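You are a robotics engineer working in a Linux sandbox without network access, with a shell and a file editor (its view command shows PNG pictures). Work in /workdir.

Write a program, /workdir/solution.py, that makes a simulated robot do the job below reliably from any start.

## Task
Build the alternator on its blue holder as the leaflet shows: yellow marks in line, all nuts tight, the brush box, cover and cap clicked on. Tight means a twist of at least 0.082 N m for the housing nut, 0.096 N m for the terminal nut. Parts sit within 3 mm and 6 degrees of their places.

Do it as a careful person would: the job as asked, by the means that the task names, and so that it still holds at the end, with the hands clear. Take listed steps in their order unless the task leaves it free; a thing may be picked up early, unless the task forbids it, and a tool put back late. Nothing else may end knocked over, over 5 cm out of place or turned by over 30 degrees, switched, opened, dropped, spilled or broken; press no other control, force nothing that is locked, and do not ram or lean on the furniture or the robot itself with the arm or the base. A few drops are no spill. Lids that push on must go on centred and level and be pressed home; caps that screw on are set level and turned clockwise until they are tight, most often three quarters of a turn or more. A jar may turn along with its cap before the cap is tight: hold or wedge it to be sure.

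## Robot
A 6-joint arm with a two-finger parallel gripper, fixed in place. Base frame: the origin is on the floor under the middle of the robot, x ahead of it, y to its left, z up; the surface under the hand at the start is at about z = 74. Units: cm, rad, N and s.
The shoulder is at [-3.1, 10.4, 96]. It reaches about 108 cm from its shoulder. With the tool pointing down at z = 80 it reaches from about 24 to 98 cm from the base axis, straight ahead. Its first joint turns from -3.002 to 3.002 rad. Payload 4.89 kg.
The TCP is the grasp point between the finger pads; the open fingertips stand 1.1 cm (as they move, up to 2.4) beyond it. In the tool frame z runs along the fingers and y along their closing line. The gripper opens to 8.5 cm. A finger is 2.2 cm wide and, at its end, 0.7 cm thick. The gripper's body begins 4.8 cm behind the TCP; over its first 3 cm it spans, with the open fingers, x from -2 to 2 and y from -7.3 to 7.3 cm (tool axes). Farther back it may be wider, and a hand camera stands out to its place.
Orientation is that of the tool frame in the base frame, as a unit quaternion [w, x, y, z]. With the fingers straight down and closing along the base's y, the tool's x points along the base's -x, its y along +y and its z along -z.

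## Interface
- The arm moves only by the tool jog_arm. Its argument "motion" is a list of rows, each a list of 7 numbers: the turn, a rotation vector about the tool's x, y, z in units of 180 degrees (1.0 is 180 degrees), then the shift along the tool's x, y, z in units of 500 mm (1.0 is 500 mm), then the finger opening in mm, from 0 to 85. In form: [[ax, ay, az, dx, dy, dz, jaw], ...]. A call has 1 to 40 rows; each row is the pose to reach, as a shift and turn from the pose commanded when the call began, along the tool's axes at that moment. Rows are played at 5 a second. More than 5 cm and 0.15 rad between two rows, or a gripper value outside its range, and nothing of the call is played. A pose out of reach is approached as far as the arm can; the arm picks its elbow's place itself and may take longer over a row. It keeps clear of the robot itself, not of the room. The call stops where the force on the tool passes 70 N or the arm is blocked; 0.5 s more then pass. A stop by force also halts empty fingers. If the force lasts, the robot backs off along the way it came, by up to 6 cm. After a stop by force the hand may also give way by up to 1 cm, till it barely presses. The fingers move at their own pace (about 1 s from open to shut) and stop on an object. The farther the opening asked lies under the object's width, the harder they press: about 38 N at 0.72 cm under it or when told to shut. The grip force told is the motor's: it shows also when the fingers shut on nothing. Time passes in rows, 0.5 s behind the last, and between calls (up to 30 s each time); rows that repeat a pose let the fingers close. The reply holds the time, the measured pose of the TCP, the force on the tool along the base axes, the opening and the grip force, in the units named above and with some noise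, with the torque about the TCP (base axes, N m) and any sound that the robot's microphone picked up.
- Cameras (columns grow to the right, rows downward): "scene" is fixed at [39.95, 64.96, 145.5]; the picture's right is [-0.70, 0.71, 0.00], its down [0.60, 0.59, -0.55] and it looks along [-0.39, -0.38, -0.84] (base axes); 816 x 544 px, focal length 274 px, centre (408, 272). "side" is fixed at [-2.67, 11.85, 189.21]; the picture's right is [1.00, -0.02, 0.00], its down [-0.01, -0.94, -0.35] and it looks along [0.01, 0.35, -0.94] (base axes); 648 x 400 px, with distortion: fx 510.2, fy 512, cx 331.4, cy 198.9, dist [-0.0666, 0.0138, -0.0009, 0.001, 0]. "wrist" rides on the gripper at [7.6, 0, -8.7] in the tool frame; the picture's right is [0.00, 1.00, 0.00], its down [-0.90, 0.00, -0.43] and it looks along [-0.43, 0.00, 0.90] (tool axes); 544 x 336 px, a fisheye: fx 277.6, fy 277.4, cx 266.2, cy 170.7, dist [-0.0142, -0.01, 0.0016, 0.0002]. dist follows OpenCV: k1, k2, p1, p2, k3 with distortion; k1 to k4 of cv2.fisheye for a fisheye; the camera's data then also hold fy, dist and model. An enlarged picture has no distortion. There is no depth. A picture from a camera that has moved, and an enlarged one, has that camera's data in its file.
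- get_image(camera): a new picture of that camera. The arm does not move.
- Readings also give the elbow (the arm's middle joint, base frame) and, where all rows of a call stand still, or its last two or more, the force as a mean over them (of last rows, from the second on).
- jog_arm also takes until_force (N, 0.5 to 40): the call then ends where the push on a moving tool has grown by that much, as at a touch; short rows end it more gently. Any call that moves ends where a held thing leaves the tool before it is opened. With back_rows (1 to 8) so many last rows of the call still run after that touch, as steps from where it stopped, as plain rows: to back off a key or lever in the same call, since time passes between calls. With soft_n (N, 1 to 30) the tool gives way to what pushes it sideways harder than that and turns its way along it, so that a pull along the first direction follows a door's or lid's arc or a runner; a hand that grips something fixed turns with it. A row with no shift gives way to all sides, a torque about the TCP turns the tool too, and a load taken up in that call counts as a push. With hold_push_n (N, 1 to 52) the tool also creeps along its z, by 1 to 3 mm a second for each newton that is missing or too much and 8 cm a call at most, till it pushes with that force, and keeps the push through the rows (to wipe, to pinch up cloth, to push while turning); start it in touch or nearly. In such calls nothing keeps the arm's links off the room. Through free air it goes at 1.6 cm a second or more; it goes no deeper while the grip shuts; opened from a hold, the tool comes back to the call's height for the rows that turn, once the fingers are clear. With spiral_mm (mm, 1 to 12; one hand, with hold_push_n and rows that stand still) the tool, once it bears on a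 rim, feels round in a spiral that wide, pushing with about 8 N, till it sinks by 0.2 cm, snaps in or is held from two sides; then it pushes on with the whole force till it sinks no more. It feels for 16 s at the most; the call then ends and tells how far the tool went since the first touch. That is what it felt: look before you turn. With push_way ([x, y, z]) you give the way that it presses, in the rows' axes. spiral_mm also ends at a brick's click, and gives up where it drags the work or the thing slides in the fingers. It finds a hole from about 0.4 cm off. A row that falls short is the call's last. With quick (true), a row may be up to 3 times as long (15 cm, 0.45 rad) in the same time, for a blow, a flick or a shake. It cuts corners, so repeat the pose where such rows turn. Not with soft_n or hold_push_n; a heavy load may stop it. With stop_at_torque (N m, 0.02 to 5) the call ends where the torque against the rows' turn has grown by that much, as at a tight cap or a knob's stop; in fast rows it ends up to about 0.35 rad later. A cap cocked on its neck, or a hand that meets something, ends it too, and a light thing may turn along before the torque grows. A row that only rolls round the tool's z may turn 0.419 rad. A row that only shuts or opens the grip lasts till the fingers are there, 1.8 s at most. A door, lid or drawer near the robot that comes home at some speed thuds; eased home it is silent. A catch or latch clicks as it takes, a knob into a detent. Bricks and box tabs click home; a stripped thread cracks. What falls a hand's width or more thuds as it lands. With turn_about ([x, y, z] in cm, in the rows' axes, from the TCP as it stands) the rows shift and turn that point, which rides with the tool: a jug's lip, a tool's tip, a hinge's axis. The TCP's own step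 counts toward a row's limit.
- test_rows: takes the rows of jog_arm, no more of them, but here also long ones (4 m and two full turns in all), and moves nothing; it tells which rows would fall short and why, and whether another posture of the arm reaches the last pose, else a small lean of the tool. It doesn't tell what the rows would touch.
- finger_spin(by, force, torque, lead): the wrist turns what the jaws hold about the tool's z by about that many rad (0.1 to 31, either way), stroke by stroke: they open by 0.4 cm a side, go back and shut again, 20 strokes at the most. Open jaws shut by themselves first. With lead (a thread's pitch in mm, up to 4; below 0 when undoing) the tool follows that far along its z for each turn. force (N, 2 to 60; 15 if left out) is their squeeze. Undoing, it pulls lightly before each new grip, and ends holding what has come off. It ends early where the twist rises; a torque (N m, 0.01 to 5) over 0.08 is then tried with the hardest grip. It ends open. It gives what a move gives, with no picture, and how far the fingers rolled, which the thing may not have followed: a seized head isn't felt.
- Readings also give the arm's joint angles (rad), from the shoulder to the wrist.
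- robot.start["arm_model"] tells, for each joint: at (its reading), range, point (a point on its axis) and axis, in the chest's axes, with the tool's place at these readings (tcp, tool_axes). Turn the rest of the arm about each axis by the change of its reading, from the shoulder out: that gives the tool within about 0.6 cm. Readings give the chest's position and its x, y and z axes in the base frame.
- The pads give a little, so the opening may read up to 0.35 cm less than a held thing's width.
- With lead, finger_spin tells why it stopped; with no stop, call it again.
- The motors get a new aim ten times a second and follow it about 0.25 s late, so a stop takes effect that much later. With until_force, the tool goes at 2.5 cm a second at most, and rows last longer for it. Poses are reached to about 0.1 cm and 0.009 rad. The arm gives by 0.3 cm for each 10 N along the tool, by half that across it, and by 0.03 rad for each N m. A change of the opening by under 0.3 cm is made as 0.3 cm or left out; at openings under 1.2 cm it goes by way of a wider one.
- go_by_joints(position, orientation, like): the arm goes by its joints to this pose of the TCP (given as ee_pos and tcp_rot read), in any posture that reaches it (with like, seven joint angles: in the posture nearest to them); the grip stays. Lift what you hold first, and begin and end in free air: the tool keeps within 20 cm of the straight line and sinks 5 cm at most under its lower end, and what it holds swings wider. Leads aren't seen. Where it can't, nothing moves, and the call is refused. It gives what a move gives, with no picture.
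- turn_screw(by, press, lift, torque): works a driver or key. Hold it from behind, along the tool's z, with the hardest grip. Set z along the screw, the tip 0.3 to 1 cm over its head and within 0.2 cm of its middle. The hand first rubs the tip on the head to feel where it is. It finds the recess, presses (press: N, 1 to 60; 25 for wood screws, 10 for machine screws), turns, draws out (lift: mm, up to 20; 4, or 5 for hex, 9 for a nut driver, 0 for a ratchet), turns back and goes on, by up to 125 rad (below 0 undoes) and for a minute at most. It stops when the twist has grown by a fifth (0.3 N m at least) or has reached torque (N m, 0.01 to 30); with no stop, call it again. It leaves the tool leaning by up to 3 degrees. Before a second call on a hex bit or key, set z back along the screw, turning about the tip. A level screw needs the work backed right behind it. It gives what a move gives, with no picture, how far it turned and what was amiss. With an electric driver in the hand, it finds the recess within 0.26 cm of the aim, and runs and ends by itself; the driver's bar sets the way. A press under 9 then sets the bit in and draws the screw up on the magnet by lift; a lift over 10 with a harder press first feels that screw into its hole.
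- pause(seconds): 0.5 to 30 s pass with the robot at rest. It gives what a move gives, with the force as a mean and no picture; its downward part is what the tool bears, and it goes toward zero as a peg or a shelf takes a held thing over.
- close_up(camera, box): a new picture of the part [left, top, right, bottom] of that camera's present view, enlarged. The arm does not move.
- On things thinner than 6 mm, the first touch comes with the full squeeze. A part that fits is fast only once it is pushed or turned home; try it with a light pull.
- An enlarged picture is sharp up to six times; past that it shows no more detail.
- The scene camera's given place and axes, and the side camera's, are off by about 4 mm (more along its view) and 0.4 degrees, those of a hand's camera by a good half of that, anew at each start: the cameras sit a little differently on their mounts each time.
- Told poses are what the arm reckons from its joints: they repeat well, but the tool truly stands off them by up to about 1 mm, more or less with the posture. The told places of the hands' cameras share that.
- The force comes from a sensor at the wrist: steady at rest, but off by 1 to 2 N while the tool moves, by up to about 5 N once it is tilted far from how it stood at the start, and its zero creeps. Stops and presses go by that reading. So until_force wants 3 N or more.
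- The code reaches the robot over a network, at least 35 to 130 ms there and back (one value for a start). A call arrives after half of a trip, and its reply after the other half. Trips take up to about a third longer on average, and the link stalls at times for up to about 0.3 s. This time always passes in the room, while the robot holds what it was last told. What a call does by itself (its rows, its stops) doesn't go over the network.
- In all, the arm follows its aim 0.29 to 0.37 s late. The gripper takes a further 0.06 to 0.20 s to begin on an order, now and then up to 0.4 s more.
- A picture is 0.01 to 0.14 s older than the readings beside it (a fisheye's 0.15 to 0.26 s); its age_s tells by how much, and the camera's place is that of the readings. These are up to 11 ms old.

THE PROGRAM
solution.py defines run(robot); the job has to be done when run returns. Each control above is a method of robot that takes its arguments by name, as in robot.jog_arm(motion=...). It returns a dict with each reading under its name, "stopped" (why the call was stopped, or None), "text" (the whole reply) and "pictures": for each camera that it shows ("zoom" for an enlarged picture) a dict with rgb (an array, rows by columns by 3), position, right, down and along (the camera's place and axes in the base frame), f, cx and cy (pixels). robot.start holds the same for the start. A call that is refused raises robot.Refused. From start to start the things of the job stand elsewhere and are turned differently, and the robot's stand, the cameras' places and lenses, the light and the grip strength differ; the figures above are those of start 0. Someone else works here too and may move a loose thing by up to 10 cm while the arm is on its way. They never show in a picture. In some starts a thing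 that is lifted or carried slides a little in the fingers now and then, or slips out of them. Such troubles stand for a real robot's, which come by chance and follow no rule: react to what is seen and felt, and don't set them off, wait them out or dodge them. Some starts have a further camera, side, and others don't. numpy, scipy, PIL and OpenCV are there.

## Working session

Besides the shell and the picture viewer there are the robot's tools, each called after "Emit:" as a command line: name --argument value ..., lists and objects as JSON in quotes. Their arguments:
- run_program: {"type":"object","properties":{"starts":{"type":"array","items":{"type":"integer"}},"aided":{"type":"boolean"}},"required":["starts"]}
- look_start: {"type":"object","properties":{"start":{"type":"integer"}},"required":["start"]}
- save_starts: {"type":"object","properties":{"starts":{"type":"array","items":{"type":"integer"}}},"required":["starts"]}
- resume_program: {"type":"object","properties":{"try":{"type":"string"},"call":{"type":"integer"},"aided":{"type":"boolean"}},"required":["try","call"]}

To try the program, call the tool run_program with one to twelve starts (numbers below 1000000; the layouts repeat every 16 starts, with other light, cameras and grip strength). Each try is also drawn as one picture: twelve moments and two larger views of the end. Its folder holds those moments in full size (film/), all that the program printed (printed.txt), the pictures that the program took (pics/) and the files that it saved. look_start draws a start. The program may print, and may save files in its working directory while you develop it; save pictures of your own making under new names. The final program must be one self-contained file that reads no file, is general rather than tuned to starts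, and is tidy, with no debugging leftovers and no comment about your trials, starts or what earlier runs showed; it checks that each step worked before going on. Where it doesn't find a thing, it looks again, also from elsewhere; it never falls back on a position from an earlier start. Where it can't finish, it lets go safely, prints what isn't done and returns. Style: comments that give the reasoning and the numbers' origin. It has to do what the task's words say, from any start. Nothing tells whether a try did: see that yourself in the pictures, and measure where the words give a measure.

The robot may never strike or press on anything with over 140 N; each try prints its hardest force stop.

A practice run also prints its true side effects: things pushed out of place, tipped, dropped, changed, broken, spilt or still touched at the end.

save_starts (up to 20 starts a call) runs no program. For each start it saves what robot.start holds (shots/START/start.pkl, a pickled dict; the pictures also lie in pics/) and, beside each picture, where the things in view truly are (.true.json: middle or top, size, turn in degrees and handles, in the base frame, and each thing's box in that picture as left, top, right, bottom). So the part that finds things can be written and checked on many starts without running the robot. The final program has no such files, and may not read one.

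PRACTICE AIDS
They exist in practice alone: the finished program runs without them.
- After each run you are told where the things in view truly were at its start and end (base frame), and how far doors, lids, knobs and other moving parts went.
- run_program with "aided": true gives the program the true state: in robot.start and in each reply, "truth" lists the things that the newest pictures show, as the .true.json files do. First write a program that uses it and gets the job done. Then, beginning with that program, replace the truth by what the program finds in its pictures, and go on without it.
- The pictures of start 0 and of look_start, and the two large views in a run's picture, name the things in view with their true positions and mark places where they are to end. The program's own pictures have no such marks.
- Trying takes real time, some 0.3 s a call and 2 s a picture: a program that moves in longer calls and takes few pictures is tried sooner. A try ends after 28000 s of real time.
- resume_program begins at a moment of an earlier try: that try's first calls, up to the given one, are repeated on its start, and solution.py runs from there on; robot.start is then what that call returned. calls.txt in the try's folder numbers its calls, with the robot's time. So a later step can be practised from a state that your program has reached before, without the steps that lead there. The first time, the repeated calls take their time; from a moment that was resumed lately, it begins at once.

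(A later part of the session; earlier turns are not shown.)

```bash
cd /workdir && ls && wc -l src/*.py
```

```text
__pycache__
dev
old
pics
runs
shots
solution.py
src
start0
tmp
    96 src/a_head.py
   364 src/b_shapes.py
   263 src/c_vision.py
   228 src/c_wmap.py
   317 src/d_arm.py
   138 src/e_part.py
   277 src/f_scout.py
   353 src/g_hand.py
   443 src/h_job.py
  2479 total
```

```bash
cd /workdir && cat src/g_hand.py
```

```text
# ------------------------------------------------------------------------------------------
# Handling: taking a part, carrying it and setting it down
# ------------------------------------------------------------------------------------------

LEANS = (0.0, 0.2, -0.2, 0.4, -0.4, 0.6, -0.6, 0.8, -0.8, 0.95)
RAKE = 3.5      # so far from a wall, the fingers fit round a part


class Gone(Trouble):
    """The part is not where it was."""


class Stuck(Gone):
    """There is no room for the fingers round the part."""


class Choice:
    """One way to take a part, and the hand's path from there if it has to be stood up."""

    def __init__(self, pose, grip, in_part, lean):
        self.pose = self.frame = pose       # the part's own pose, and the one for which the hand is set
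        self.grip, self.lean = grip, lean
        self.hand, self.over = pose @ in_part, pose @ in_part.raised(1.5)
        self.wide = round(grip.width + grip.spare, 1)
        self.tipping = []


class Handler(Scout):
    def __init__(self, robot):
        super().__init__(robot)
        self.grip = self.in_camera = self.bias = self.held_support = None

    def look_at(self, part, pose, margin):
        return self.eye.look(pose.out(part.shape.middle), part.shape.size + margin)

    def finished(self):
        """The room that the alternator will take up."""
        return np.vstack([SHAPES[name].columns(self.holder.pose.raised(SEATS[name][0]))
                          for name in ("drive end housing", "slip ring housing", "cover")])

    def room(self, hand, points, columns):
        """How near hand and arm come to anything at a pose; below zero if the arm cannot take it."""
        arm = self.arm
        # With its wrist nearer than 33 cm, the arm comes close to the robot's body.
        cramped = max(0.0, 33 - arm.polar(hand.out([0, 0, -24.2]))[0])
        points = hand.out(points)
        if not arm.reaches(hand) or cramped > 4 or points[:, 2].min() < self.bench + 0.05:
            return -1.0
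        links = arm.links(hand)
        return min(gap(points, columns), gap(links, columns), links[:, 2].min() - self.bench - 1.0,
                   1.3 - 0.2 * cramped)

    def tipping(self, part, choice, columns):
        """The path on which the hand stands a toppled part up, and the room along it."""
        shape, then = part.shape, part.tipped()
        in_part = (choice.pose @ shape.rest).inverse() @ choice.hand
        points = hand_points(choice.wide, 1.5)
        clear = np.where(points[:, 2] < -2, 1.0, 0.15)      # of the bench, for knuckles and fingertips
        options = [(-1.0, [])]
        # The heavy rotor should pivot on its foot; where there is no room for that, the foot is dragged.
        for drag in (0.0, 0.5, 1.0):
            path = []
            for tilt in np.linspace(shape.tilt, then.tilt, 2 + int((shape.tilt - then.tilt) / 0.09))[1:]:
                hand = choice.pose @ shape.leaning(tilt) @ in_part
                rise = max(0.25, (self.bench + clear - hand.out(points)[:, 2]).max())
                path.append(hand.shifted(drag * (choice.hand.p - hand.p) * [1, 1, 0] + rise * UP))
            stands = then.columns(path[-1] @ (then.rest @ in_part).inverse())
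            # A small part falls by the last rise when it is let go; after more than 1.3 cm it might tumble.
            if rise < 1.3 and gap(np.c_[stands[:, :2], np.full(len(stands), self.bench)], columns) > 0.7:
                options.append((min(self.room(hand, points, columns) for hand in path[::-3]) - 0.2 * drag, path))
        return max(options, key=lambda option: option[0])

    def choices(self, part, seats=None, columns=None):
        """The ways to take a part, best first.  With seats: only those, from above, that can build it in."""
        arm, shape, perched, found = self.arm, part.shape, self.perched(part), []
        if seats and shape.tilt:
            return []
        columns = self.columns(part) if columns is None else columns
        loose = np.vstack([np.zeros((0, 4))] + [other.columns() for other in self.loose(part)])
        grips = part.grips()
        for grip in grips[:1] if seats else grips:
            for yaw, lean in itertools.product(grip.yaws, LEANS[:1] if seats else LEANS):
                in_part, points = grip.hand(yaw, lean), hand_points(round(grip.width + grip.spare, 1))
                body = in_part.out(points[points[:, 2] < -2])       # knuckles and camera must clear the bench
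                if part.in_the_way(grip, in_part.out(points)) or body[:, 2].min() < 1.5:
                    continue
                if perched:     # then other things may also be in the way of the fingers' closing
                    points = np.vstack([points, hand_points(grip.width)])
                if seats and not any(arm.reaches(seat @ in_part) and gap((seat @ in_part).out(points), loose) > 0.5
                                     for seat in seats):
                    continue
                stand_ins = part.stand_ins() if perched and not seats and not lean else []
                for pose, flaw in [(pose, None) for pose in part.alike()] + stand_ins:
                    choice = Choice(pose, grip, in_part, lean)
                    if flaw is not None:
                        choice.pose = part.pose
                    room = self.room(choice.hand, points, columns) if arm.reaches(choice.hand.raised(8)) else -1.0
                    bumps = part.bumps(choice.hand)
                    if room > (0.45 if seats else 0.1) and bumps < 2:
                        merit = room - 1.2 * abs(lean) - (flaw or 0.0)
                        # A hand that leans towards a toppled part's top leans the other way once that stands.
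                        after = abs(shape.tilt - part.tipped().tilt - lean * math.cos(yaw))
                        tips = shape.tilt and grip is grips[0] and after < 1.3 and not perched
                        further, path = self.tipping(part, choice, columns) if tips else (0, [])
                        if further > 0.1:
                            merit, choice.tipping = 3.0 + min(room, further) - 1.2 * max(abs(lean), after), path
                        merit -= bumps + 0.1 * abs(arm.roll(choice.hand) - arm.roll(arm.tool))
                        found.append((merit, choice))
        return [choice for _, choice in sorted(found, key=lambda entry: -entry[0])]

    def choose(self, part, seats):
        """The best way that the arm can get to, with the path to where the hand begins to feel its way in."""
        for choice in self.choices(part, seats)[:4 if seats else 12]:
            stage = self.drawn_back(choice.over, choice.wide)
            self.arm.jaw = choice.wide
            path = self.plan(stage, then=[choice.hand] + choice.tipping)
            if path:
                return choice, path
        return None, None

    def inspect(self, part, hand=None):
        """Measures a loose part closely, if possible with the hand turned as it will be to take it."""
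        arm, shape, foot = self.arm, part.shape, part.pose.p * [1, 1, 0] + self.bench * UP
        arm.jaw = WIDE_OPEN
        # Seen from nearly straight above, an error in height does not shift the part.
        distance = 3.5 + 1.2 * shape.size + shape.height - shape.middle[2]
        hands = [hand, arm.rolled(hand.p, math.copysign(2.7, arm.roll(hand)), hand.R[:, 2])] if hand else []
        r, bearing = arm.polar(foot)
        outwards = turn(-0.7 * ramp(r, 75, 100) * heading(bearing + PI / 2)) @ -UP
        middle = part.pose.out(shape.middle)
        goals = [self.drawn_back(Pose(middle, hand.R) @ Pose((-aside, 0, -distance)))
                 for hand in hands + [arm.rolled(middle, roll, outwards) for roll in (1.3, -1.3)]
                 for aside in (6.5 - 0.5 * shape.size, 1.0, -2.0)]
        if not self.go_to_any(sorted(goals, key=lambda goal: norm(goal.p - middle) > distance + 14)):
            raise GiveUp(f"the arm cannot get to the {part.name}")
        arm.rest()
        views = [self.look_at(part, part.pose, 1.5)]
        score, pose = find(shape, views, foot, 1.5)
        note("look", part, pose, views[0], score)  #D
        # Upright, a small part's outline fits by 0.9 or more; the rotor's, with its claws, by about 0.65.
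        if part.name in TOPPLED and (part.lost or shape.tilt or score < (0.56 if part.name == "rotor" else 0.75)):
            # A second view, from a little aside, tells how it lies.
            if self.go_to_any([self.drawn_back(arm.aim @ Pose((0, aside, 0))) for aside in (4.5, -4.5)]):
                arm.rest()
                views.append(self.look_at(part, part.pose, 1.5))
            score, pose, shape = max(((*find(shape, views, foot, 1.5), shape) for shape in postures(part.name)),
                                     key=lambda entry: entry[0])
            note(f"look2_{shape.tilt:.1f}", type("P", (), dict(name=part.name, shape=shape)), pose, views[-1], score)  #D
        if score < (0.42 if part.name == "rotor" else 0.5):
            part.missed.append(part.pose.p)
            raise Gone(f"the {part.name} is not where it was")
        part.shape, part.pose, part.score = shape, pose, score

    def take(self, part, seats=None):
        """Takes a part up, and turns it upright if it has toppled.  Returns the way it did, if there was one."""
        arm = self.arm
        choice, path = self.choose(part, seats)
        perched = self.perched(part)    # then it has just been measured from two sides
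        # One that was lost, and seems out of the fingers' reach, may only have been misjudged from afar.
        for _ in range(2 * bool((choice or part.lost) and not perched)):
            self.inspect(part, choice and choice.hand)
            choice, path = self.choose(part, seats)
            if not choice or not seats or abs(arm.roll(choice.hand) - arm.roll(arm.tool)) < 0.6:
                break
        if not choice:
            return None
        grip, hand, stage = choice.grip, choice.hand, path[-1]
        arm.follow(path)
        if not (arm.feel(choice.over, 6.0, 0.5) if choice.lean else True) or not arm.feel(hand, 6.0, 0.45):
            part.bumped.append(hand)
            arm.move(stage, 1.0)
            raise Trouble(f"the fingers touched something at the {part.name}")
        arm.fingers(grip.width - HARD_GRIP)
        say("gripped", part.name, arm.opening, arm.force, arm.tool.p - hand.p, "lean", choice.lean)  #D
        # The pads give a little; on nothing, the fingers would shut by all that was asked.
        if not -0.4 < arm.opening - grip.width < 0.25 + abs(choice.lean):
            part.bumped.append(hand)
            arm.fingers(max(choice.wide, arm.opening + 0.6))
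            arm.move(stage, 1.5)
            raise Trouble(f"the fingers did not get the {part.name}")
        view = self.look_at(part, choice.pose, 0.6)
        slack = (0.04, 0.2, part.shape.on_bench[2] / 2, 0.005, 0.005, 0.05)     # the fingers have centred it
        pose = fit(part.shape, choice.pose, [view], slack, axes=arm.tool.R)
        note("grip", part, pose, view, support(part.shape, pose, view), arm.tool.inverse() @ choice.pose, arm.tool.inverse() @ pose)  #D
        hangs = part.name == "rotor" and part.shape.tilt and grip.width < 2 and not choice.tipping
        if choice.tipping or hangs:
            part.shape, pose = part.tipped(), pose @ part.shape.rest @ part.tipped().rest.inverse()
        # Left free, the fit settles a hair beside the true pose.  It will do the same in later pictures.
        seen = fit_held(part.shape, pose, view)
        self.held, self.grip, self.bias = part, grip, seen.inverse() @ pose
        self.note_hold(seen, view)
        if hangs:
            self.let_hang()
        elif perched:
            # It may be cocked on a stud or in a bore, so it is levelled as it begins to rise.
            half = part.shape.height / 2
            foot = choice.frame.out(half * UP) + (0.8 + part.shape.size * pose.tilt / 2 - half) * UP
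            level = Pose.level(foot, choice.frame.yaw)
            arm.follow(arm.line(arm.aim, level @ choice.frame.inverse() @ hand, 0.3, 0.04))
            underside = (arm.aim @ self.in_hand).out(part.shape.underside())
            arm.move(arm.aim.raised(lift_needed(underside, self.columns())), 1.0)
        else:
            arm.follow(choice.tipping or arm.line(arm.aim, choice.over, 0.6) + arm.line(choice.over, stage, 1.5))
        if not self.holding():
            raise Trouble(f"the {part.name} did not come along")
        return choice

    def let_hang(self):
        """Lifted by its end, the heavy rotor swings down between the pads.  Measures how it then hangs."""
        arm, shape = self.arm, self.held.shape
        pivot = Pose(self.in_hand.out(TOPPLED_GRIPS["rotor"][0][1]))
        arm.move(arm.aim.raised(shape.height), 0.6)
        arm.rest()
        view = self.eye.look(arm.tool.p - 4 * UP, 10.0)
        swings = [arm.tool @ pivot @ Pose(R=turn([0, a, 0])) @ pivot.inverse() @ self.in_hand
                  for a in np.arange(-2.2, 2.2, 0.06)]
        _, pose = best_of(shape, [fit_held(shape, pose, view) for pose in swings], [view])
        note("hang", self.held, pose, view, support(shape, pose, view))  #D
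        self.bias = Pose()
        self.note_hold(pose, view)

    def holding(self):
        return self.held and self.arm.opening > self.grip.width - 0.5

    def note_hold(self, seen, view):
        self.in_hand, self.in_camera = self.arm.tool.inverse() @ seen @ self.bias, view.camera.inverse() @ seen
        self.held_support = support(self.held.shape, seen, view)

    def check_hand(self):
        """Looks whether the held part has slid, and measures it anew.  Tells whether it had."""
        view = self.look_at(self.held, self.arm.tool @ self.in_hand, 1.0)
        old = view.camera @ self.in_camera
        score, pose = find_held(self.held.shape, old, view, self.held_support)
        note("hand", self.held, pose, view, score, view.tool.inverse() @ old, view.tool.inverse() @ pose)  #D
        if score < 0.6 * self.held_support:
            raise Trouble(f"the {self.held.name} no longer sits as it did in the fingers")
        self.note_hold(pose, view)
        return pose is not old

    def hand_for(self, seat):
        return seat @ self.in_hand.inverse()

    def depth(self, seat):
        """How far the held part still stands over a seat."""
        return (self.arm.tool @ self.in_hand).p[2] - seat.p[2]

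    def let_go(self, spare=None):
        self.held.pose, self.held = self.arm.tool @ self.in_hand, None
        self.arm.fingers(self.grip.width + (spare or self.grip.spare))

    def withdraw(self):
        """Straight up, clear of everything.  At either end of the arm's reach, also towards the middle of it."""
        arm = self.arm
        if not arm.play(arm.line(arm.aim, self.drawn_back(arm.aim.raised(1.5), arm.jaw), 1.5)):
            r, bearing = arm.polar(arm.aim.p)
            way = math.copysign(6.0, 60 - r) * heading(bearing) if arm.short else 0
            say("withdraw short", arm.short, arm.stopped, r)  #D
            arm.move(self.drawn_back(arm.aim.shifted(way), arm.jaw), 1.5)

    def free_places(self, part):
        """Level poses on the bench within easy reach, with room all round, the nearest first."""
        arm = self.arm
        columns = np.vstack([self.columns(part), self.finished()])
        # The place from which it was taken has not served.
        spots = self.spots[[42 < arm.polar(spot)[0] < 80 and norm(spot - part.pose.p) > 5 for spot in self.spots]]
        room = (cdist(spots[:, :2], columns[:, :2]) - columns[:, 2]).min(1) - min(part.shape.size, 6.0)
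        here = arm.tool @ self.in_hand
        for k in np.argsort(0.05 * np.linalg.norm(spots - here.p, axis=1) - np.minimum(room, 6.0))[:6]:
            swing = arm.polar(spots[k])[1] - arm.polar(here.p)[1]
            for extra in (0.0, 0.8, -0.8, 1.6, -1.6):
                yield Pose.level([*spots[k, :2], self.bench], here.yaw + swing + extra)

    def stand(self, place):
        """Lowers the held part on to the bench beneath it and lets go.  Tells whether it got there."""
        arm, part = self.arm, self.held
        arm.rest()
        with contextlib.suppress(Trouble):
            self.check_hand()
        hand = self.hand_for(place)
        if arm.feel(hand.raised(1.6), 6.0, 0.5):
            arm.feel(hand.raised(-0.5), 4.0, 0.2)
        say("set down", part.name, place.p, self.depth(place))  #D
        if self.depth(place) > 1.4:
            arm.move(arm.aim.raised(3.0), 1.0)
            return False
        self.let_go()
        part.pose = Pose.level([*part.pose.p[:2], self.bench], part.pose.yaw)
        self.withdraw()
        return True

    def set_down(self, seats=None):
        """Sets the held part down in a free place where it can be stood up, or taken for those seats."""
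        part = self.held
        for place in self.free_places(part):
            hand, part.pose = self.hand_for(place), place
            if self.room(hand.raised(1.0), hand_points(round(self.arm.opening + 1.5, 1)), self.columns()) < 0.5:
                continue
            if part.shape.tilt and not any(choice.tipping for choice in self.choices(part)):
                continue
            if seats and not part.shape.tilt and not self.choices(part, seats):
                continue
            if self.go_to_any([hand.raised(3.0)]) and self.stand(place):
                return
        raise GiveUp(f"there is no place to set the {part.name} down")

    def shift(self, part, seats):
        """Stands a toppled part up, or brings a part from an awkward place to a free one."""
        choice = self.take(part)
        if not choice:
            raise Stuck(f"the fingers cannot get at what seems to be the {part.name}")
        here = self.arm.tool @ self.in_hand
        if not (choice.tipping and self.stand(Pose.level([*here.p[:2], self.bench], here.yaw))):
            self.set_down(seats)

    def rakes(self, part):
        """The shift that brings a part farthest into the open, and the hands that can give it, best first."""
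        arm, columns, own, found = self.arm, self.columns(part), part.columns(), []
        walls, top = columns[columns[:, 3] > part.pose.p[2] + 0.3], own[own[:, 3] > own[:, 3].max() - 0.1]
        way = max(map(heading, every(PI / 12)), key=lambda way: sum(
            (cdist(own[:, :2] + far * way[:2], walls[:, :2]) - walls[:, 2]).min() for far in (0.5, 1.5, RAKE)))
        # A touch ahead of its middle may tip the part over, but leaves the hand more room.
        for ahead, yaw, lean, axis in itertools.product((0.0, 0.6), every(PI / 8), LEANS, np.eye(3)[:2]):
            at = top[:, :2].mean(0) + ahead * top[:, 2].max() * way[:2]
            hand = hand_pose([*at, top[:, 3].max()], yaw) @ Pose(R=turn(lean * axis))
            # Leaning fingers touch with the low edge of their ends, which are 2.2 by 1.4 cm together.
            hand = hand @ Pose([*(1.1, 0.7) * np.sign(hand.R[2, :2].round(3)), -tip_reach(0)])
            room = self.room(hand, hand_points(0.0), columns)
            # Columns are drawn a little wide, and the hand will feel its way.
            if room > -0.3 and self.room(hand.shifted(RAKE * way), hand_points(0.0), columns) > 0.1:
                found.append((3 * min(room, 0.5) - abs(lean) - ahead - 0.05 * abs(arm.roll(hand)), hand))
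        return RAKE * way, [hand for _, hand in sorted(found, key=lambda entry: -entry[0])]

    def rake(self, part):
        """Drags a small part into the open, with the shut fingers on its top.  Tells whether there was a way."""
        arm, (way, hands) = self.arm, self.rakes(part)
        arm.jaw = 0.0
        for hand in hands[:8]:
            path = self.plan(self.drawn_back(hand.raised(1.0), 0.0), then=[hand, hand.shifted(way)])
            if path:
                arm.follow(path)
                arm.rest()
                push = max(1.0, 4.0 + arm.force[2])     # a leaning hand reads some force even in free air
                if arm.feel(hand.raised(1.0), 6.0, 0.5):
                    arm.feel(hand.raised(-0.5), 3.0, 0.15)
                    st(self, "rake touch"); say("   off", arm.tool.p - hand.p, "push", push, "way", way, "lean", math.acos(min(1, -hand.R[2, 2])))  #D
                    arm.play([arm.aim] * 6 + arm.line(arm.aim, arm.aim.shifted(way), 0.3), until_force=15.0,
                             hold_push_n=float(push), push_way=(-arm.aim.R[2]).tolist())
                    st(self, "raked"); say("   off", arm.tool.p - hand.p, arm.stopped)  #D
                    part.pose = part.pose.shifted((arm.tool.p - hand.p) * [1, 1, 0])
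                self.withdraw()
                return True
        return False
```

```bash
cd /workdir && cat src/h_job.py
```

```text
# ------------------------------------------------------------------------------------------
# The job
# ------------------------------------------------------------------------------------------

SEATED = 0.22           # of the 3 mm that a part may be off
CLICKS = ("brush box", "cover", "cap")
# Of the 0.105 rad that a part may be turned.  Past 0.04, the bush no longer fits between stud and cover.
TURN_PLAY, COVER_PLAY = 0.06, 0.025
PITCH = 0.125
FLAT = PI / 3           # from one flat of a nut to the next
STUD_TIP = Shape(0.06, 0).ring(0.2, 0.0).wall(0.283, -1.2, -0.2).solid(0.283, -1.5, -0.1)
STUD_TOP, TERMINAL_TOP = 13.4, 18.47
NUT_PLAY = 0.8          # the fingers open this much wider than a nut, to pass its corners
TIGHT = {"housing nut": 0.082, "terminal nut": 0.096}       # N m, as the task asks
TWIST_MARGIN = 0.07     # a reading errs by 0.012 N m, and the thread's own friction is 0.01
SNUG = 0.09             # while the hand rolls, the reading's noise reaches 0.05


class Builder(Handler):
    def __init__(self, robot):
        super().__init__(robot)
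        self.stack = None       # the frame in which the seats lie

    def part(self, name):
        """The loose part of that name that is nearest to the hand."""
        loose = [part for part in self.parts if part.name == name and not part.built]
        return min(loose, key=lambda part: norm(part.pose.p - self.arm.tool.p) if part.pose else math.inf)

    def seats(self, name, at=None):
        height, place, yaws, _ = SEATS[name]
        at = place if at is None else at
        if yaws is None:
            # A nut is set on with the hand as far back as it may roll, for a long first stroke.
            p = self.stack.out([*at, height])
            return [Pose.level(p, hand_yaw(self.arm.rolled(p, self.sweep(at)[0])) - PI / 2)]
        return [self.stack @ Pose.level((*at, height), yaw) for yaw in yaws]

    def sweep(self, at):
        """How far the hand may roll either way at a nut."""
        way = TERMINAL - at
        if not 0.1 < norm(way) < 4.0:
            return -2.65, 2.65
        # Beside the terminal stud, only the hand's narrow side clears it, and by 30 degrees at most.
        p, yaw = self.stack.out([*at, 15.0]), self.stack.yaw + math.atan2(way[1], way[0])
        middle = min((self.arm.roll(hand_pose(p, yaw + flip)) for flip in (0, PI)), key=abs)
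        return middle - FLAT / 2, middle + FLAT / 2

    def hemmed_in(self, part):
        """Whether a part stands where the alternator will, or so near that it could not be taken then."""
        finished, own, turn_of = self.finished(), part.columns(), list(SEATS).index
        near = (cdist(own[:, :2], finished[:, :2]) - own[:, 2:3] - finished[:, 2]).min()
        gone = [other for other in self.loose() if turn_of(other.name) < turn_of(part.name)]
        # The hand that puts in the first parts needs 5 cm beside the housing, below the rotor's top.
        return near < (5.0 if SHAPES[part.name].height > 8 else 1.0) or near < 20 and not self.choices(
            part, self.seats(part.name), np.vstack([self.columns(part, *gone), finished]))

    def make_room(self):
        """Moves the parts aside that are hemmed in.  One that has toppled is first stood up."""
        for name in list(SEATS)[1:]:
            for part in 2 * [part for part in self.loose() if part.name == name]:
                try:
                    if part.pose and self.hemmed_in(part):
                        say("make room", name)  #D
                        self.move_aside(part)
                except GiveUp as reason:
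                    if self.held:
                        raise
                    print(f"Left till later, as {reason}.")     # by its turn, fewer parts stand round it
                    part.missed, part.bumped = [], []

    def move_aside(self, part):
        self.persist(part, functools.partial(self.shift, part, self.seats(part.name)))

    def uncover(self, part):
        """Moves a loose neighbour away, if that gives the fingers room round a part.  Tells whether it did."""
        near = [other for other in self.loose(part) if norm(other.pose.p - part.pose.p) < 15]
        for other in sorted(near, key=lambda other: norm(other.pose.p - part.pose.p))[:3]:
            if self.choices(part, columns=self.columns(part, other)) and self.choices(other):
                say("neighbour", part.name, other.name)  #D
                self.move_aside(other)
                return True
        return False

    def persist(self, part, step):
        """Does a step, and after a trouble sorts things out and does it again."""
        last = None
        for _ in range(9):
            try:
                if last:
                    self.recover(part, last)
                if not part.pose:
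                    self.search_for(part)
                return step()
            except Trouble as trouble:
                print(f"Trying again: {trouble}.")
                last = trouble
        raise GiveUp(f"the {part.name} would not go in")

    def recover(self, part, trouble):
        arm = self.arm
        arm.rest(1.0)
        if self.holding():
            self.put_back()
        elif self.held:
            self.let_go()
            self.withdraw()
            self.search_for(part)
        else:
            arm.fingers(max(arm.jaw, arm.opening + NUT_PLAY * part.built))
            self.withdraw()
            if isinstance(trouble, Gone) and not self.choices(part) and self.uncover(part):
                return
            # What fits worse than this may be some other thing, which must not be dragged about.
            if isinstance(trouble, Stuck) and not (part.shape.size < 3 and part.score > 0.6 and self.rake(part)):
                part.missed.append(part.pose.p)
            if isinstance(trouble, Gone) or part.pose and self.perched(part) and not part.built:
                self.search_for(part)

    def put_back(self):
        """Draws the held part off the stack, if it is there, and stands it on the bench."""
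        arm = self.arm
        if norm((arm.tool.p - self.holder.pose.p)[:2]) < 7:
            height, _, _, above = SEATS[self.held.name]
            arm.move(arm.aim.raised(max(0.0, above - self.depth(self.holder.pose.raised(height)))), 1.0)
        self.set_down()

    def fetch(self, part, seats):
        """Takes a part so that it can be built in.  If need be, it is first moved or stood up."""
        for _ in range(6):
            if self.take(part, seats):
                return
            self.shift(part, seats)
        raise GiveUp(f"the fingers cannot get at the {part.name}")

    def bring(self, part, seats):
        """Fetches a part and holds it over the handiest of its like seats."""
        arm, above = self.arm, SEATS[part.name][3]
        arm.snapped = False
        self.fetch(part, seats)
        loose = np.vstack([self.others] + [other.columns() for other in self.loose()])

        def merit(seat):
            hand = self.hand_for(seat)
            return (arm.reaches(hand), min(gap(hand.out(hand_points(round(arm.opening + 1.5, 1))), loose), 1.5)
                    - 0.1 * abs(arm.roll(hand) - arm.roll(arm.tool)))

        seat = max(seats, key=merit)
        self.go(self.hand_for(seat).raised(above + 1.0))
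        arm.rest()
        self.check_hand()
        arm.move(self.hand_for(seat).raised(above), 0.5)
        return seat

    def sight(self, seat, at, height):
        """Shifts a seat by as much as the stud under the held part stands off its place."""
        tip = Pose(self.stack.out([*at, height]))
        view = self.eye.look(tip.p - 0.5 * UP, 1.5)
        seen = fit(STUD_TIP, tip, [view], (0.15, 0.15, 0.01, 0, 0, 0))
        note("stud", type("P", (), dict(name="stud", shape=STUD_TIP)), seen, view, support(STUD_TIP, seen, view), tip, seen)  #D
        if support(STUD_TIP, seen, view) > 0.5 and norm(seen.p - tip.p) < 0.3:
            seat = seat.shifted((seen.p - tip.p) * [1, 1, 0])
        self.arm.move(self.hand_for(seat).raised(height - self.stack.into(seat.p)[2] + 0.5), 0.5)
        return seat

    def lower(self, seat, short=0.0):
        """Lowers the held part until it rests, at most `short` over the seat."""
        arm = self.arm
        arm.feel(self.hand_for(seat).raised(-0.4), 6.0, 0.3)
        st(self, "lowered", seat)  #D
        # It may have slid on the way down, and a click cannot be undone.
        with contextlib.suppress(Trouble):
            for _ in range(3):
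                if self.depth(seat) < short + SEATED and self.held.name not in CLICKS or not self.check_hand():
                    break
                arm.move(self.hand_for(seat).raised(self.depth(seat) + 0.4), 0.3)
                arm.feel(self.hand_for(seat).raised(-0.4), 6.0, 0.3)
                st(self, "lowered again", seat)  #D
        if self.depth(seat) > short + SEATED:
            arm.press(10.0, spiral_mm=3)
            st(self, "spiral", seat)  #D
            arm.feel(arm.aim.raised(-self.depth(seat) - 0.4), 6.0, 0.3)
            st(self, "lowered", seat)  #D
        if self.depth(seat) > short + SEATED:
            raise Trouble(f"the {self.held.name} stopped {self.depth(seat):.1f} cm short of its seat")

    def push(self, part, seat, force):
        """Presses on the part's middle with the shut fingers.  Tells how far it then stood over its seat."""
        arm = self.arm
        top = max(z for x, y, _, z in part.shape.bulk if x == y == 0)
        hand = Pose(seat.p + (top + tip_reach(0)) * UP, hand_pose(seat.p, hand_yaw(arm.tool)).R)
        arm.move(hand.raised(2.0), 1.0)
        arm.fingers(0.0)
        arm.feel(hand.raised(-0.4), 4.0, 0.2)
        arm.press(force, 8)
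        st(self, "pushed"); say("   over seat", arm.tool.p[2] - hand.p[2], arm.heard)  #D
        over = arm.tool.p[2] - hand.p[2]
        arm.move(hand.raised(2.0), 1.0)
        return over

    def measure(self, part, seat):
        """Looks at a part on the stack from two places.  Tells how well its outline then fits."""
        arm, views = self.arm, []
        self.withdraw()
        arm.jaw = WIDE_OPEN
        hand = hand_pose(seat.p + (part.shape.height + 4.5 + 1.2 * part.shape.size) * UP, hand_yaw(arm.tool))
        for back in (3, -5):
            self.go(self.drawn_back(hand.shifted(back * hand.R[:, 0])))
            arm.rest()
            views.append(self.look_at(part, seat, 1.2))
        # A fit that begins at the seat could latch on to the wrong edges of a part that stands high or turned.
        starts = ((0.0, 0.0), (0.3, 0.0), (0.6, 0.0), (0.9, 0.0), (0.1, 0.06), (0.1, -0.06))
        poses = [fit(part.shape, seat @ Pose.level(high * UP, yaw), views, (0.1, 0.1, 0.3, 0.02, 0.02, 0.03))
                 for high, yaw in starts[:6 if part.name in CLICKS else 4]]
        scores = [mean_support(part.shape, pose, views) for pose in poses]
        best = int(np.argmax([scores[0] + 0.05] + scores[1:]))
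        pose = part.pose = poses[best]
        for k, view in enumerate(views): note(f"ver{k}", part, pose, view, support(part.shape, pose, view), quiet=True)  #D
        say("CONFIRM", part.name, self.holder.pose.into(pose.p), "off", pose.p - seat.p, f"tilt {pose.tilt:.3f} yaw {wrap(pose.yaw - seat.yaw):.3f} sup", np.array(scores))  #D
        return scores[best]

    def confirm(self, part, seat):
        """Checks that a part sits within the 3 mm and 6 degrees allowed."""
        score, pose = self.measure(part, seat), part.pose
        off = pose.p - seat.p
        if score < 0.25 or norm(off[:2]) > 0.3 or abs(off[2]) > 0.33 or norm(rotvec(pose.R @ seat.R.T)) > 0.1:
            raise Trouble(f"the {part.name} does not sit right")
        part.built = True

    def set_in(self, part, short=0.0):
        """Brings a part to rest at most `short` over its seat.  One that has fallen in by itself stays there."""
        seats, grip = self.seats(part.name), GRIPS[part.name][0]
        play = COVER_PLAY if part.name == "cover" else TURN_PLAY
        homes = [seat for seat in seats if norm((part.pose.p - seat.p)[:2]) < 0.25
                 and -0.3 < part.pose.p[2] - seat.p[2] < short + SEATED and part.pose.tilt + part.shape.tilt < 0.08
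                 and (not part.shape.period or abs(wrap(part.pose.yaw - seat.yaw)) < play)]
        for seat in homes:
            if self.go_to_any([self.drawn_back(seat @ grip.hand(yaw)) for yaw in grip.yaws]):
                return seat
        seat = self.bring(part, seats)
        if part.name in ("rectifier", "bush", "cap"):
            seat = self.sight(seat, TERMINAL, TERMINAL_TOP)
        self.lower(seat, short)
        return seat

    def lay(self, part):
        """A part that goes in by its weight."""
        # The outer finger meets the housing's rim just before the stator is home.
        seat = self.set_in(part, 0.25 * (part.name == "stator"))
        if self.held:
            self.let_go()
        self.confirm(part, seat)
        if part.name == "slip ring housing":
            # It has a millimetre of play on the studs, and carries all that follows.
            self.stack = Pose.level([*part.pose.p[:2], self.bench], part.pose.yaw)

    def sink(self, part):
        """The large bearing: the fingers meet its seat's rim 0.75 cm before it is home."""
        seat = self.set_in(part, 0.75)
        if self.held:
            self.let_go(0.6)
        if self.push(part, seat, 15.0) > SEATED:
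            part.pose = seat.raised(1.0)
            raise Trouble(f"the {part.name} is cocked in its seat")
        self.confirm(part, seat)

    def click(self, part):
        """A part that snaps on.  That is for good, so the cover, which has least play, is measured before."""
        arm = self.arm
        seat = self.set_in(part, 0.5)
        if self.held and part.name != "cover":
            arm.press(20.0, 8)
            st(self, "pressed", seat)  #D
            arm.move(arm.aim.raised(0.03 * arm.force[2]))
        if self.held:
            self.let_go(0.8)
        if part.name == "cover" and not arm.snapped:
            self.measure(part, seat)
            say("cover turned by", wrap(part.pose.yaw - seat.yaw))  #D
            if abs(wrap(part.pose.yaw - seat.yaw)) > COVER_PLAY:
                raise Trouble("the cover's hole is not centred on the terminal stud")
        for force in (35.0, 50.0):      # the cover takes about 28 N
            if not arm.snapped:
                self.push(part, seat, force)
        if not arm.snapped:
            raise Trouble(f"the {part.name} did not click")
        self.confirm(part, seat)

    def nut_hand(self, nut):
        """The hand on two of a nut's flats, rolled back as far as it may be."""
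        grip = GRIPS[nut.name][0]
        hand = Pose.level(nut.pose.p, nut.pose.yaw) @ grip.hand(grip.yaws[0])
        low = self.sweep(nut.stud)[0] - 0.1
        return self.arm.rolled(hand.p, low + (self.arm.roll(hand) - low) % FLAT)

    def get_onto(self, nut):
        """Lowers the open fingers round a nut on its stud."""
        hand = self.nut_hand(nut)
        self.arm.jaw = GRIPS[nut.name][0].width + NUT_PLAY
        self.go(self.drawn_back(hand, self.arm.jaw))
        if not self.arm.feel(hand, 6.0, 0.45):
            raise Trouble(f"the fingers touched something at the {nut.name}")

    def regrip(self, nut):
        arm, width = self.arm, GRIPS[nut.name][0].width
        if not arm.regrip(self.nut_hand(nut), width + NUT_PLAY, width - HARD_GRIP) or arm.opening < width - 0.4:
            raise Trouble(f"the fingers lost the {nut.name}")

    def turn_nut(self, nut, angle, **how):
        """One stroke, of that angle at most.  Tells whether it went all the way."""
        arm = self.arm
        start = arm.roll(arm.tool)
        through = arm.stroke(min(angle, self.sweep(nut.stud)[1] - arm.roll(arm.aim)), **how)
        z = nut.pose.p[2] - PITCH * (arm.roll(arm.tool) - start) / (2 * PI)
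        nut.pose = Pose.level([*nut.pose.p[:2], max(z, self.bench + SEATS[nut.name][0])], hand_yaw(arm.tool) - PI / 2)
        say(f"  stroke {arm.roll(arm.tool) - start:.2f} z {z - self.bench:.3f} w {arm.opening} F", arm.force, "T", arm.torque[2], arm.stopped[:40], arm.heard)  #D
        return through

    def start_nut(self, nut, stud):
        """Sets a nut on a stud and gives it a first turn, with a light push so that the thread takes."""
        top = TERMINAL_TOP if nut.name == "terminal nut" else STUD_TOP
        seat = self.sight(self.bring(nut, self.seats(nut.name, stud)), stud, top)
        # It slips over the stud's point and rests on the thread, 0.65 cm below the tip.
        self.lower(seat, top - 0.6 - SEATS[nut.name][0])
        nut.pose, nut.stud, nut.built, self.held = seat.raised(self.depth(seat)), stud, True, None
        self.turn_nut(nut, 2 * PI, hold_push_n=4.0)

    def run_down(self, nut):
        """Turns a nut until it bears on its seat."""
        arm, floor = self.arm, self.bench + SEATS[nut.name][0]
        if norm(arm.tool.p - self.nut_hand(nut).p) > 0.6:
            self.get_onto(nut)
        low, high = self.sweep(nut.stud)
        turns, bears = (nut.pose.p[2] - floor) / PITCH + 2, False
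        for _ in range(math.ceil(turns * 2 * PI / (high - low))):
            self.regrip(nut)
            bears = not self.turn_nut(nut, 2 * PI, stop_at_torque=SNUG) and nut.pose.p[2] < floor + 0.2
            if bears:
                break
        if not self.leave_nut(nut) or not bears:
            raise Trouble(f"the {nut.name} is not down yet")

    def leave_nut(self, nut):
        """Lets go of a nut and measures it.  Tells whether it is down on its seat."""
        axis, floor = nut.pose.p[:2], self.bench + SEATS[nut.name][0]
        self.arm.fingers(GRIPS[nut.name][0].width + NUT_PLAY)
        self.measure(nut, nut.pose)
        # The stud, as the nut was set on it, tells the axis better than these pictures do.
        nut.pose = Pose.level([*axis, max(floor, nut.pose.p[2] - 0.04)], nut.pose.yaw)
        return nut.pose.p[2] < floor + SEATED

    def tighten(self, nut):
        """Turns a nut on in small steps, until it stands the twist that makes it tight.  Tells how far it went."""
        arm, width, wanted = self.arm, GRIPS[nut.name][0].width, TIGHT[nut.name] + TWIST_MARGIN
        self.get_onto(nut)
        zero = 0.0
        for _ in range(3):
            arm.rest()
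            zero += arm.torque[2] / 3
        arm.fingers(width - HARD_GRIP)
        twists, turned = [0.0], 0.0
        while turned < 2 * PI:
            if arm.roll(arm.aim) > self.sweep(nut.stud)[1] - 0.05:
                self.regrip(nut)
            # On a nut that stands fast the twist grows by up to 0.8 N m a radian, so no step overshoots.
            step = max(0.05, 1.2 * (wanted - twists[-1]))
            self.turn_nut(nut, step)
            twists.append(arm.torque[2] - zero)
            turned += step
            # Where the flats have prised the fingers this far apart, they are about to slip over the corners.
            if min(twists[-2:]) > wanted or arm.opening > 1.1 * width and twists[-1] > wanted - TWIST_MARGIN / 2:
                say("tight", nut.name, zero, np.array(twists), turned)  #D
                nut.tight = True
                break
        if not self.leave_nut(nut) or not nut.tight:
            nut.tight = False
            raise Trouble(f"the {nut.name} is not tight yet")
        return turned

    def fasten(self, name, studs):
        """All the nuts of a kind are run down before any is made tight."""
        nuts = []
        for stud in studs:
            nut = self.part(name)
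            self.persist(nut, functools.partial(self.start_nut, nut, stud))
            self.persist(nut, functools.partial(self.run_down, nut))
            nuts.append(nut)
            checkpoint(self, name)  #D
        # A nut that still goes a good way draws the housing down, and may slacken those before it.
        for _ in range(3):
            turned = [self.persist(nut, functools.partial(self.tighten, nut)) for nut in nuts]
            if max(turned[1:], default=0.0) < 0.8:
                break

    def build(self):
        try:
            self.survey()
        except Trouble as trouble:
            print(f"Looking again: {trouble}.")
            self.withdraw()
            self.survey()
        self.stack, self.holder.built = self.holder.pose, True
        checkpoint(self, "survey")  #D
        self.make_room()
        self.assemble(SEATS)

    def assemble(self, names):
        for name in names:
            if name == "housing nut":
                self.fasten(name, [STUDS[k] for k in (0, 2, 1, 3)])     # crosswise
            elif name == "terminal nut":
                self.fasten(name, [TERMINAL])
            else:
                step = self.click if name in CLICKS else self.sink if name == "large bearing" else self.lay
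                part = self.part(name)
                self.persist(part, functools.partial(step, part))
            print(f"Done: {name}.")
            checkpoint(self, name)  #D

    def undone(self):
        return [part.name + (" (not tight)" if part.built else "") for part in self.parts
                if not part.built or part.name in TIGHT and not part.tight]

    def leave(self):
        """Sets down what the hand still holds, and takes the hand clear."""
        with contextlib.suppress(Trouble, GiveUp, self.robot.Refused):
            if self.held:
                self.put_back()
        with contextlib.suppress(Trouble, self.robot.Refused):
            if not self.held:
                self.arm.fingers(max(self.arm.jaw, self.arm.opening + 0.6))
            self.withdraw()
            self.arm.move(self.arm.aim.raised(5.0))


def run(robot):
    robot = Spy(robot)  #D
    builder = Builder(robot)
    try:
        builder.build()
        print("The alternator is built.")
    except (Trouble, GiveUp, robot.Refused) as reason:
        print(f"Stopped, as {reason}.  Not done: {', '.join(builder.undone())}.")
    builder.leave()
```

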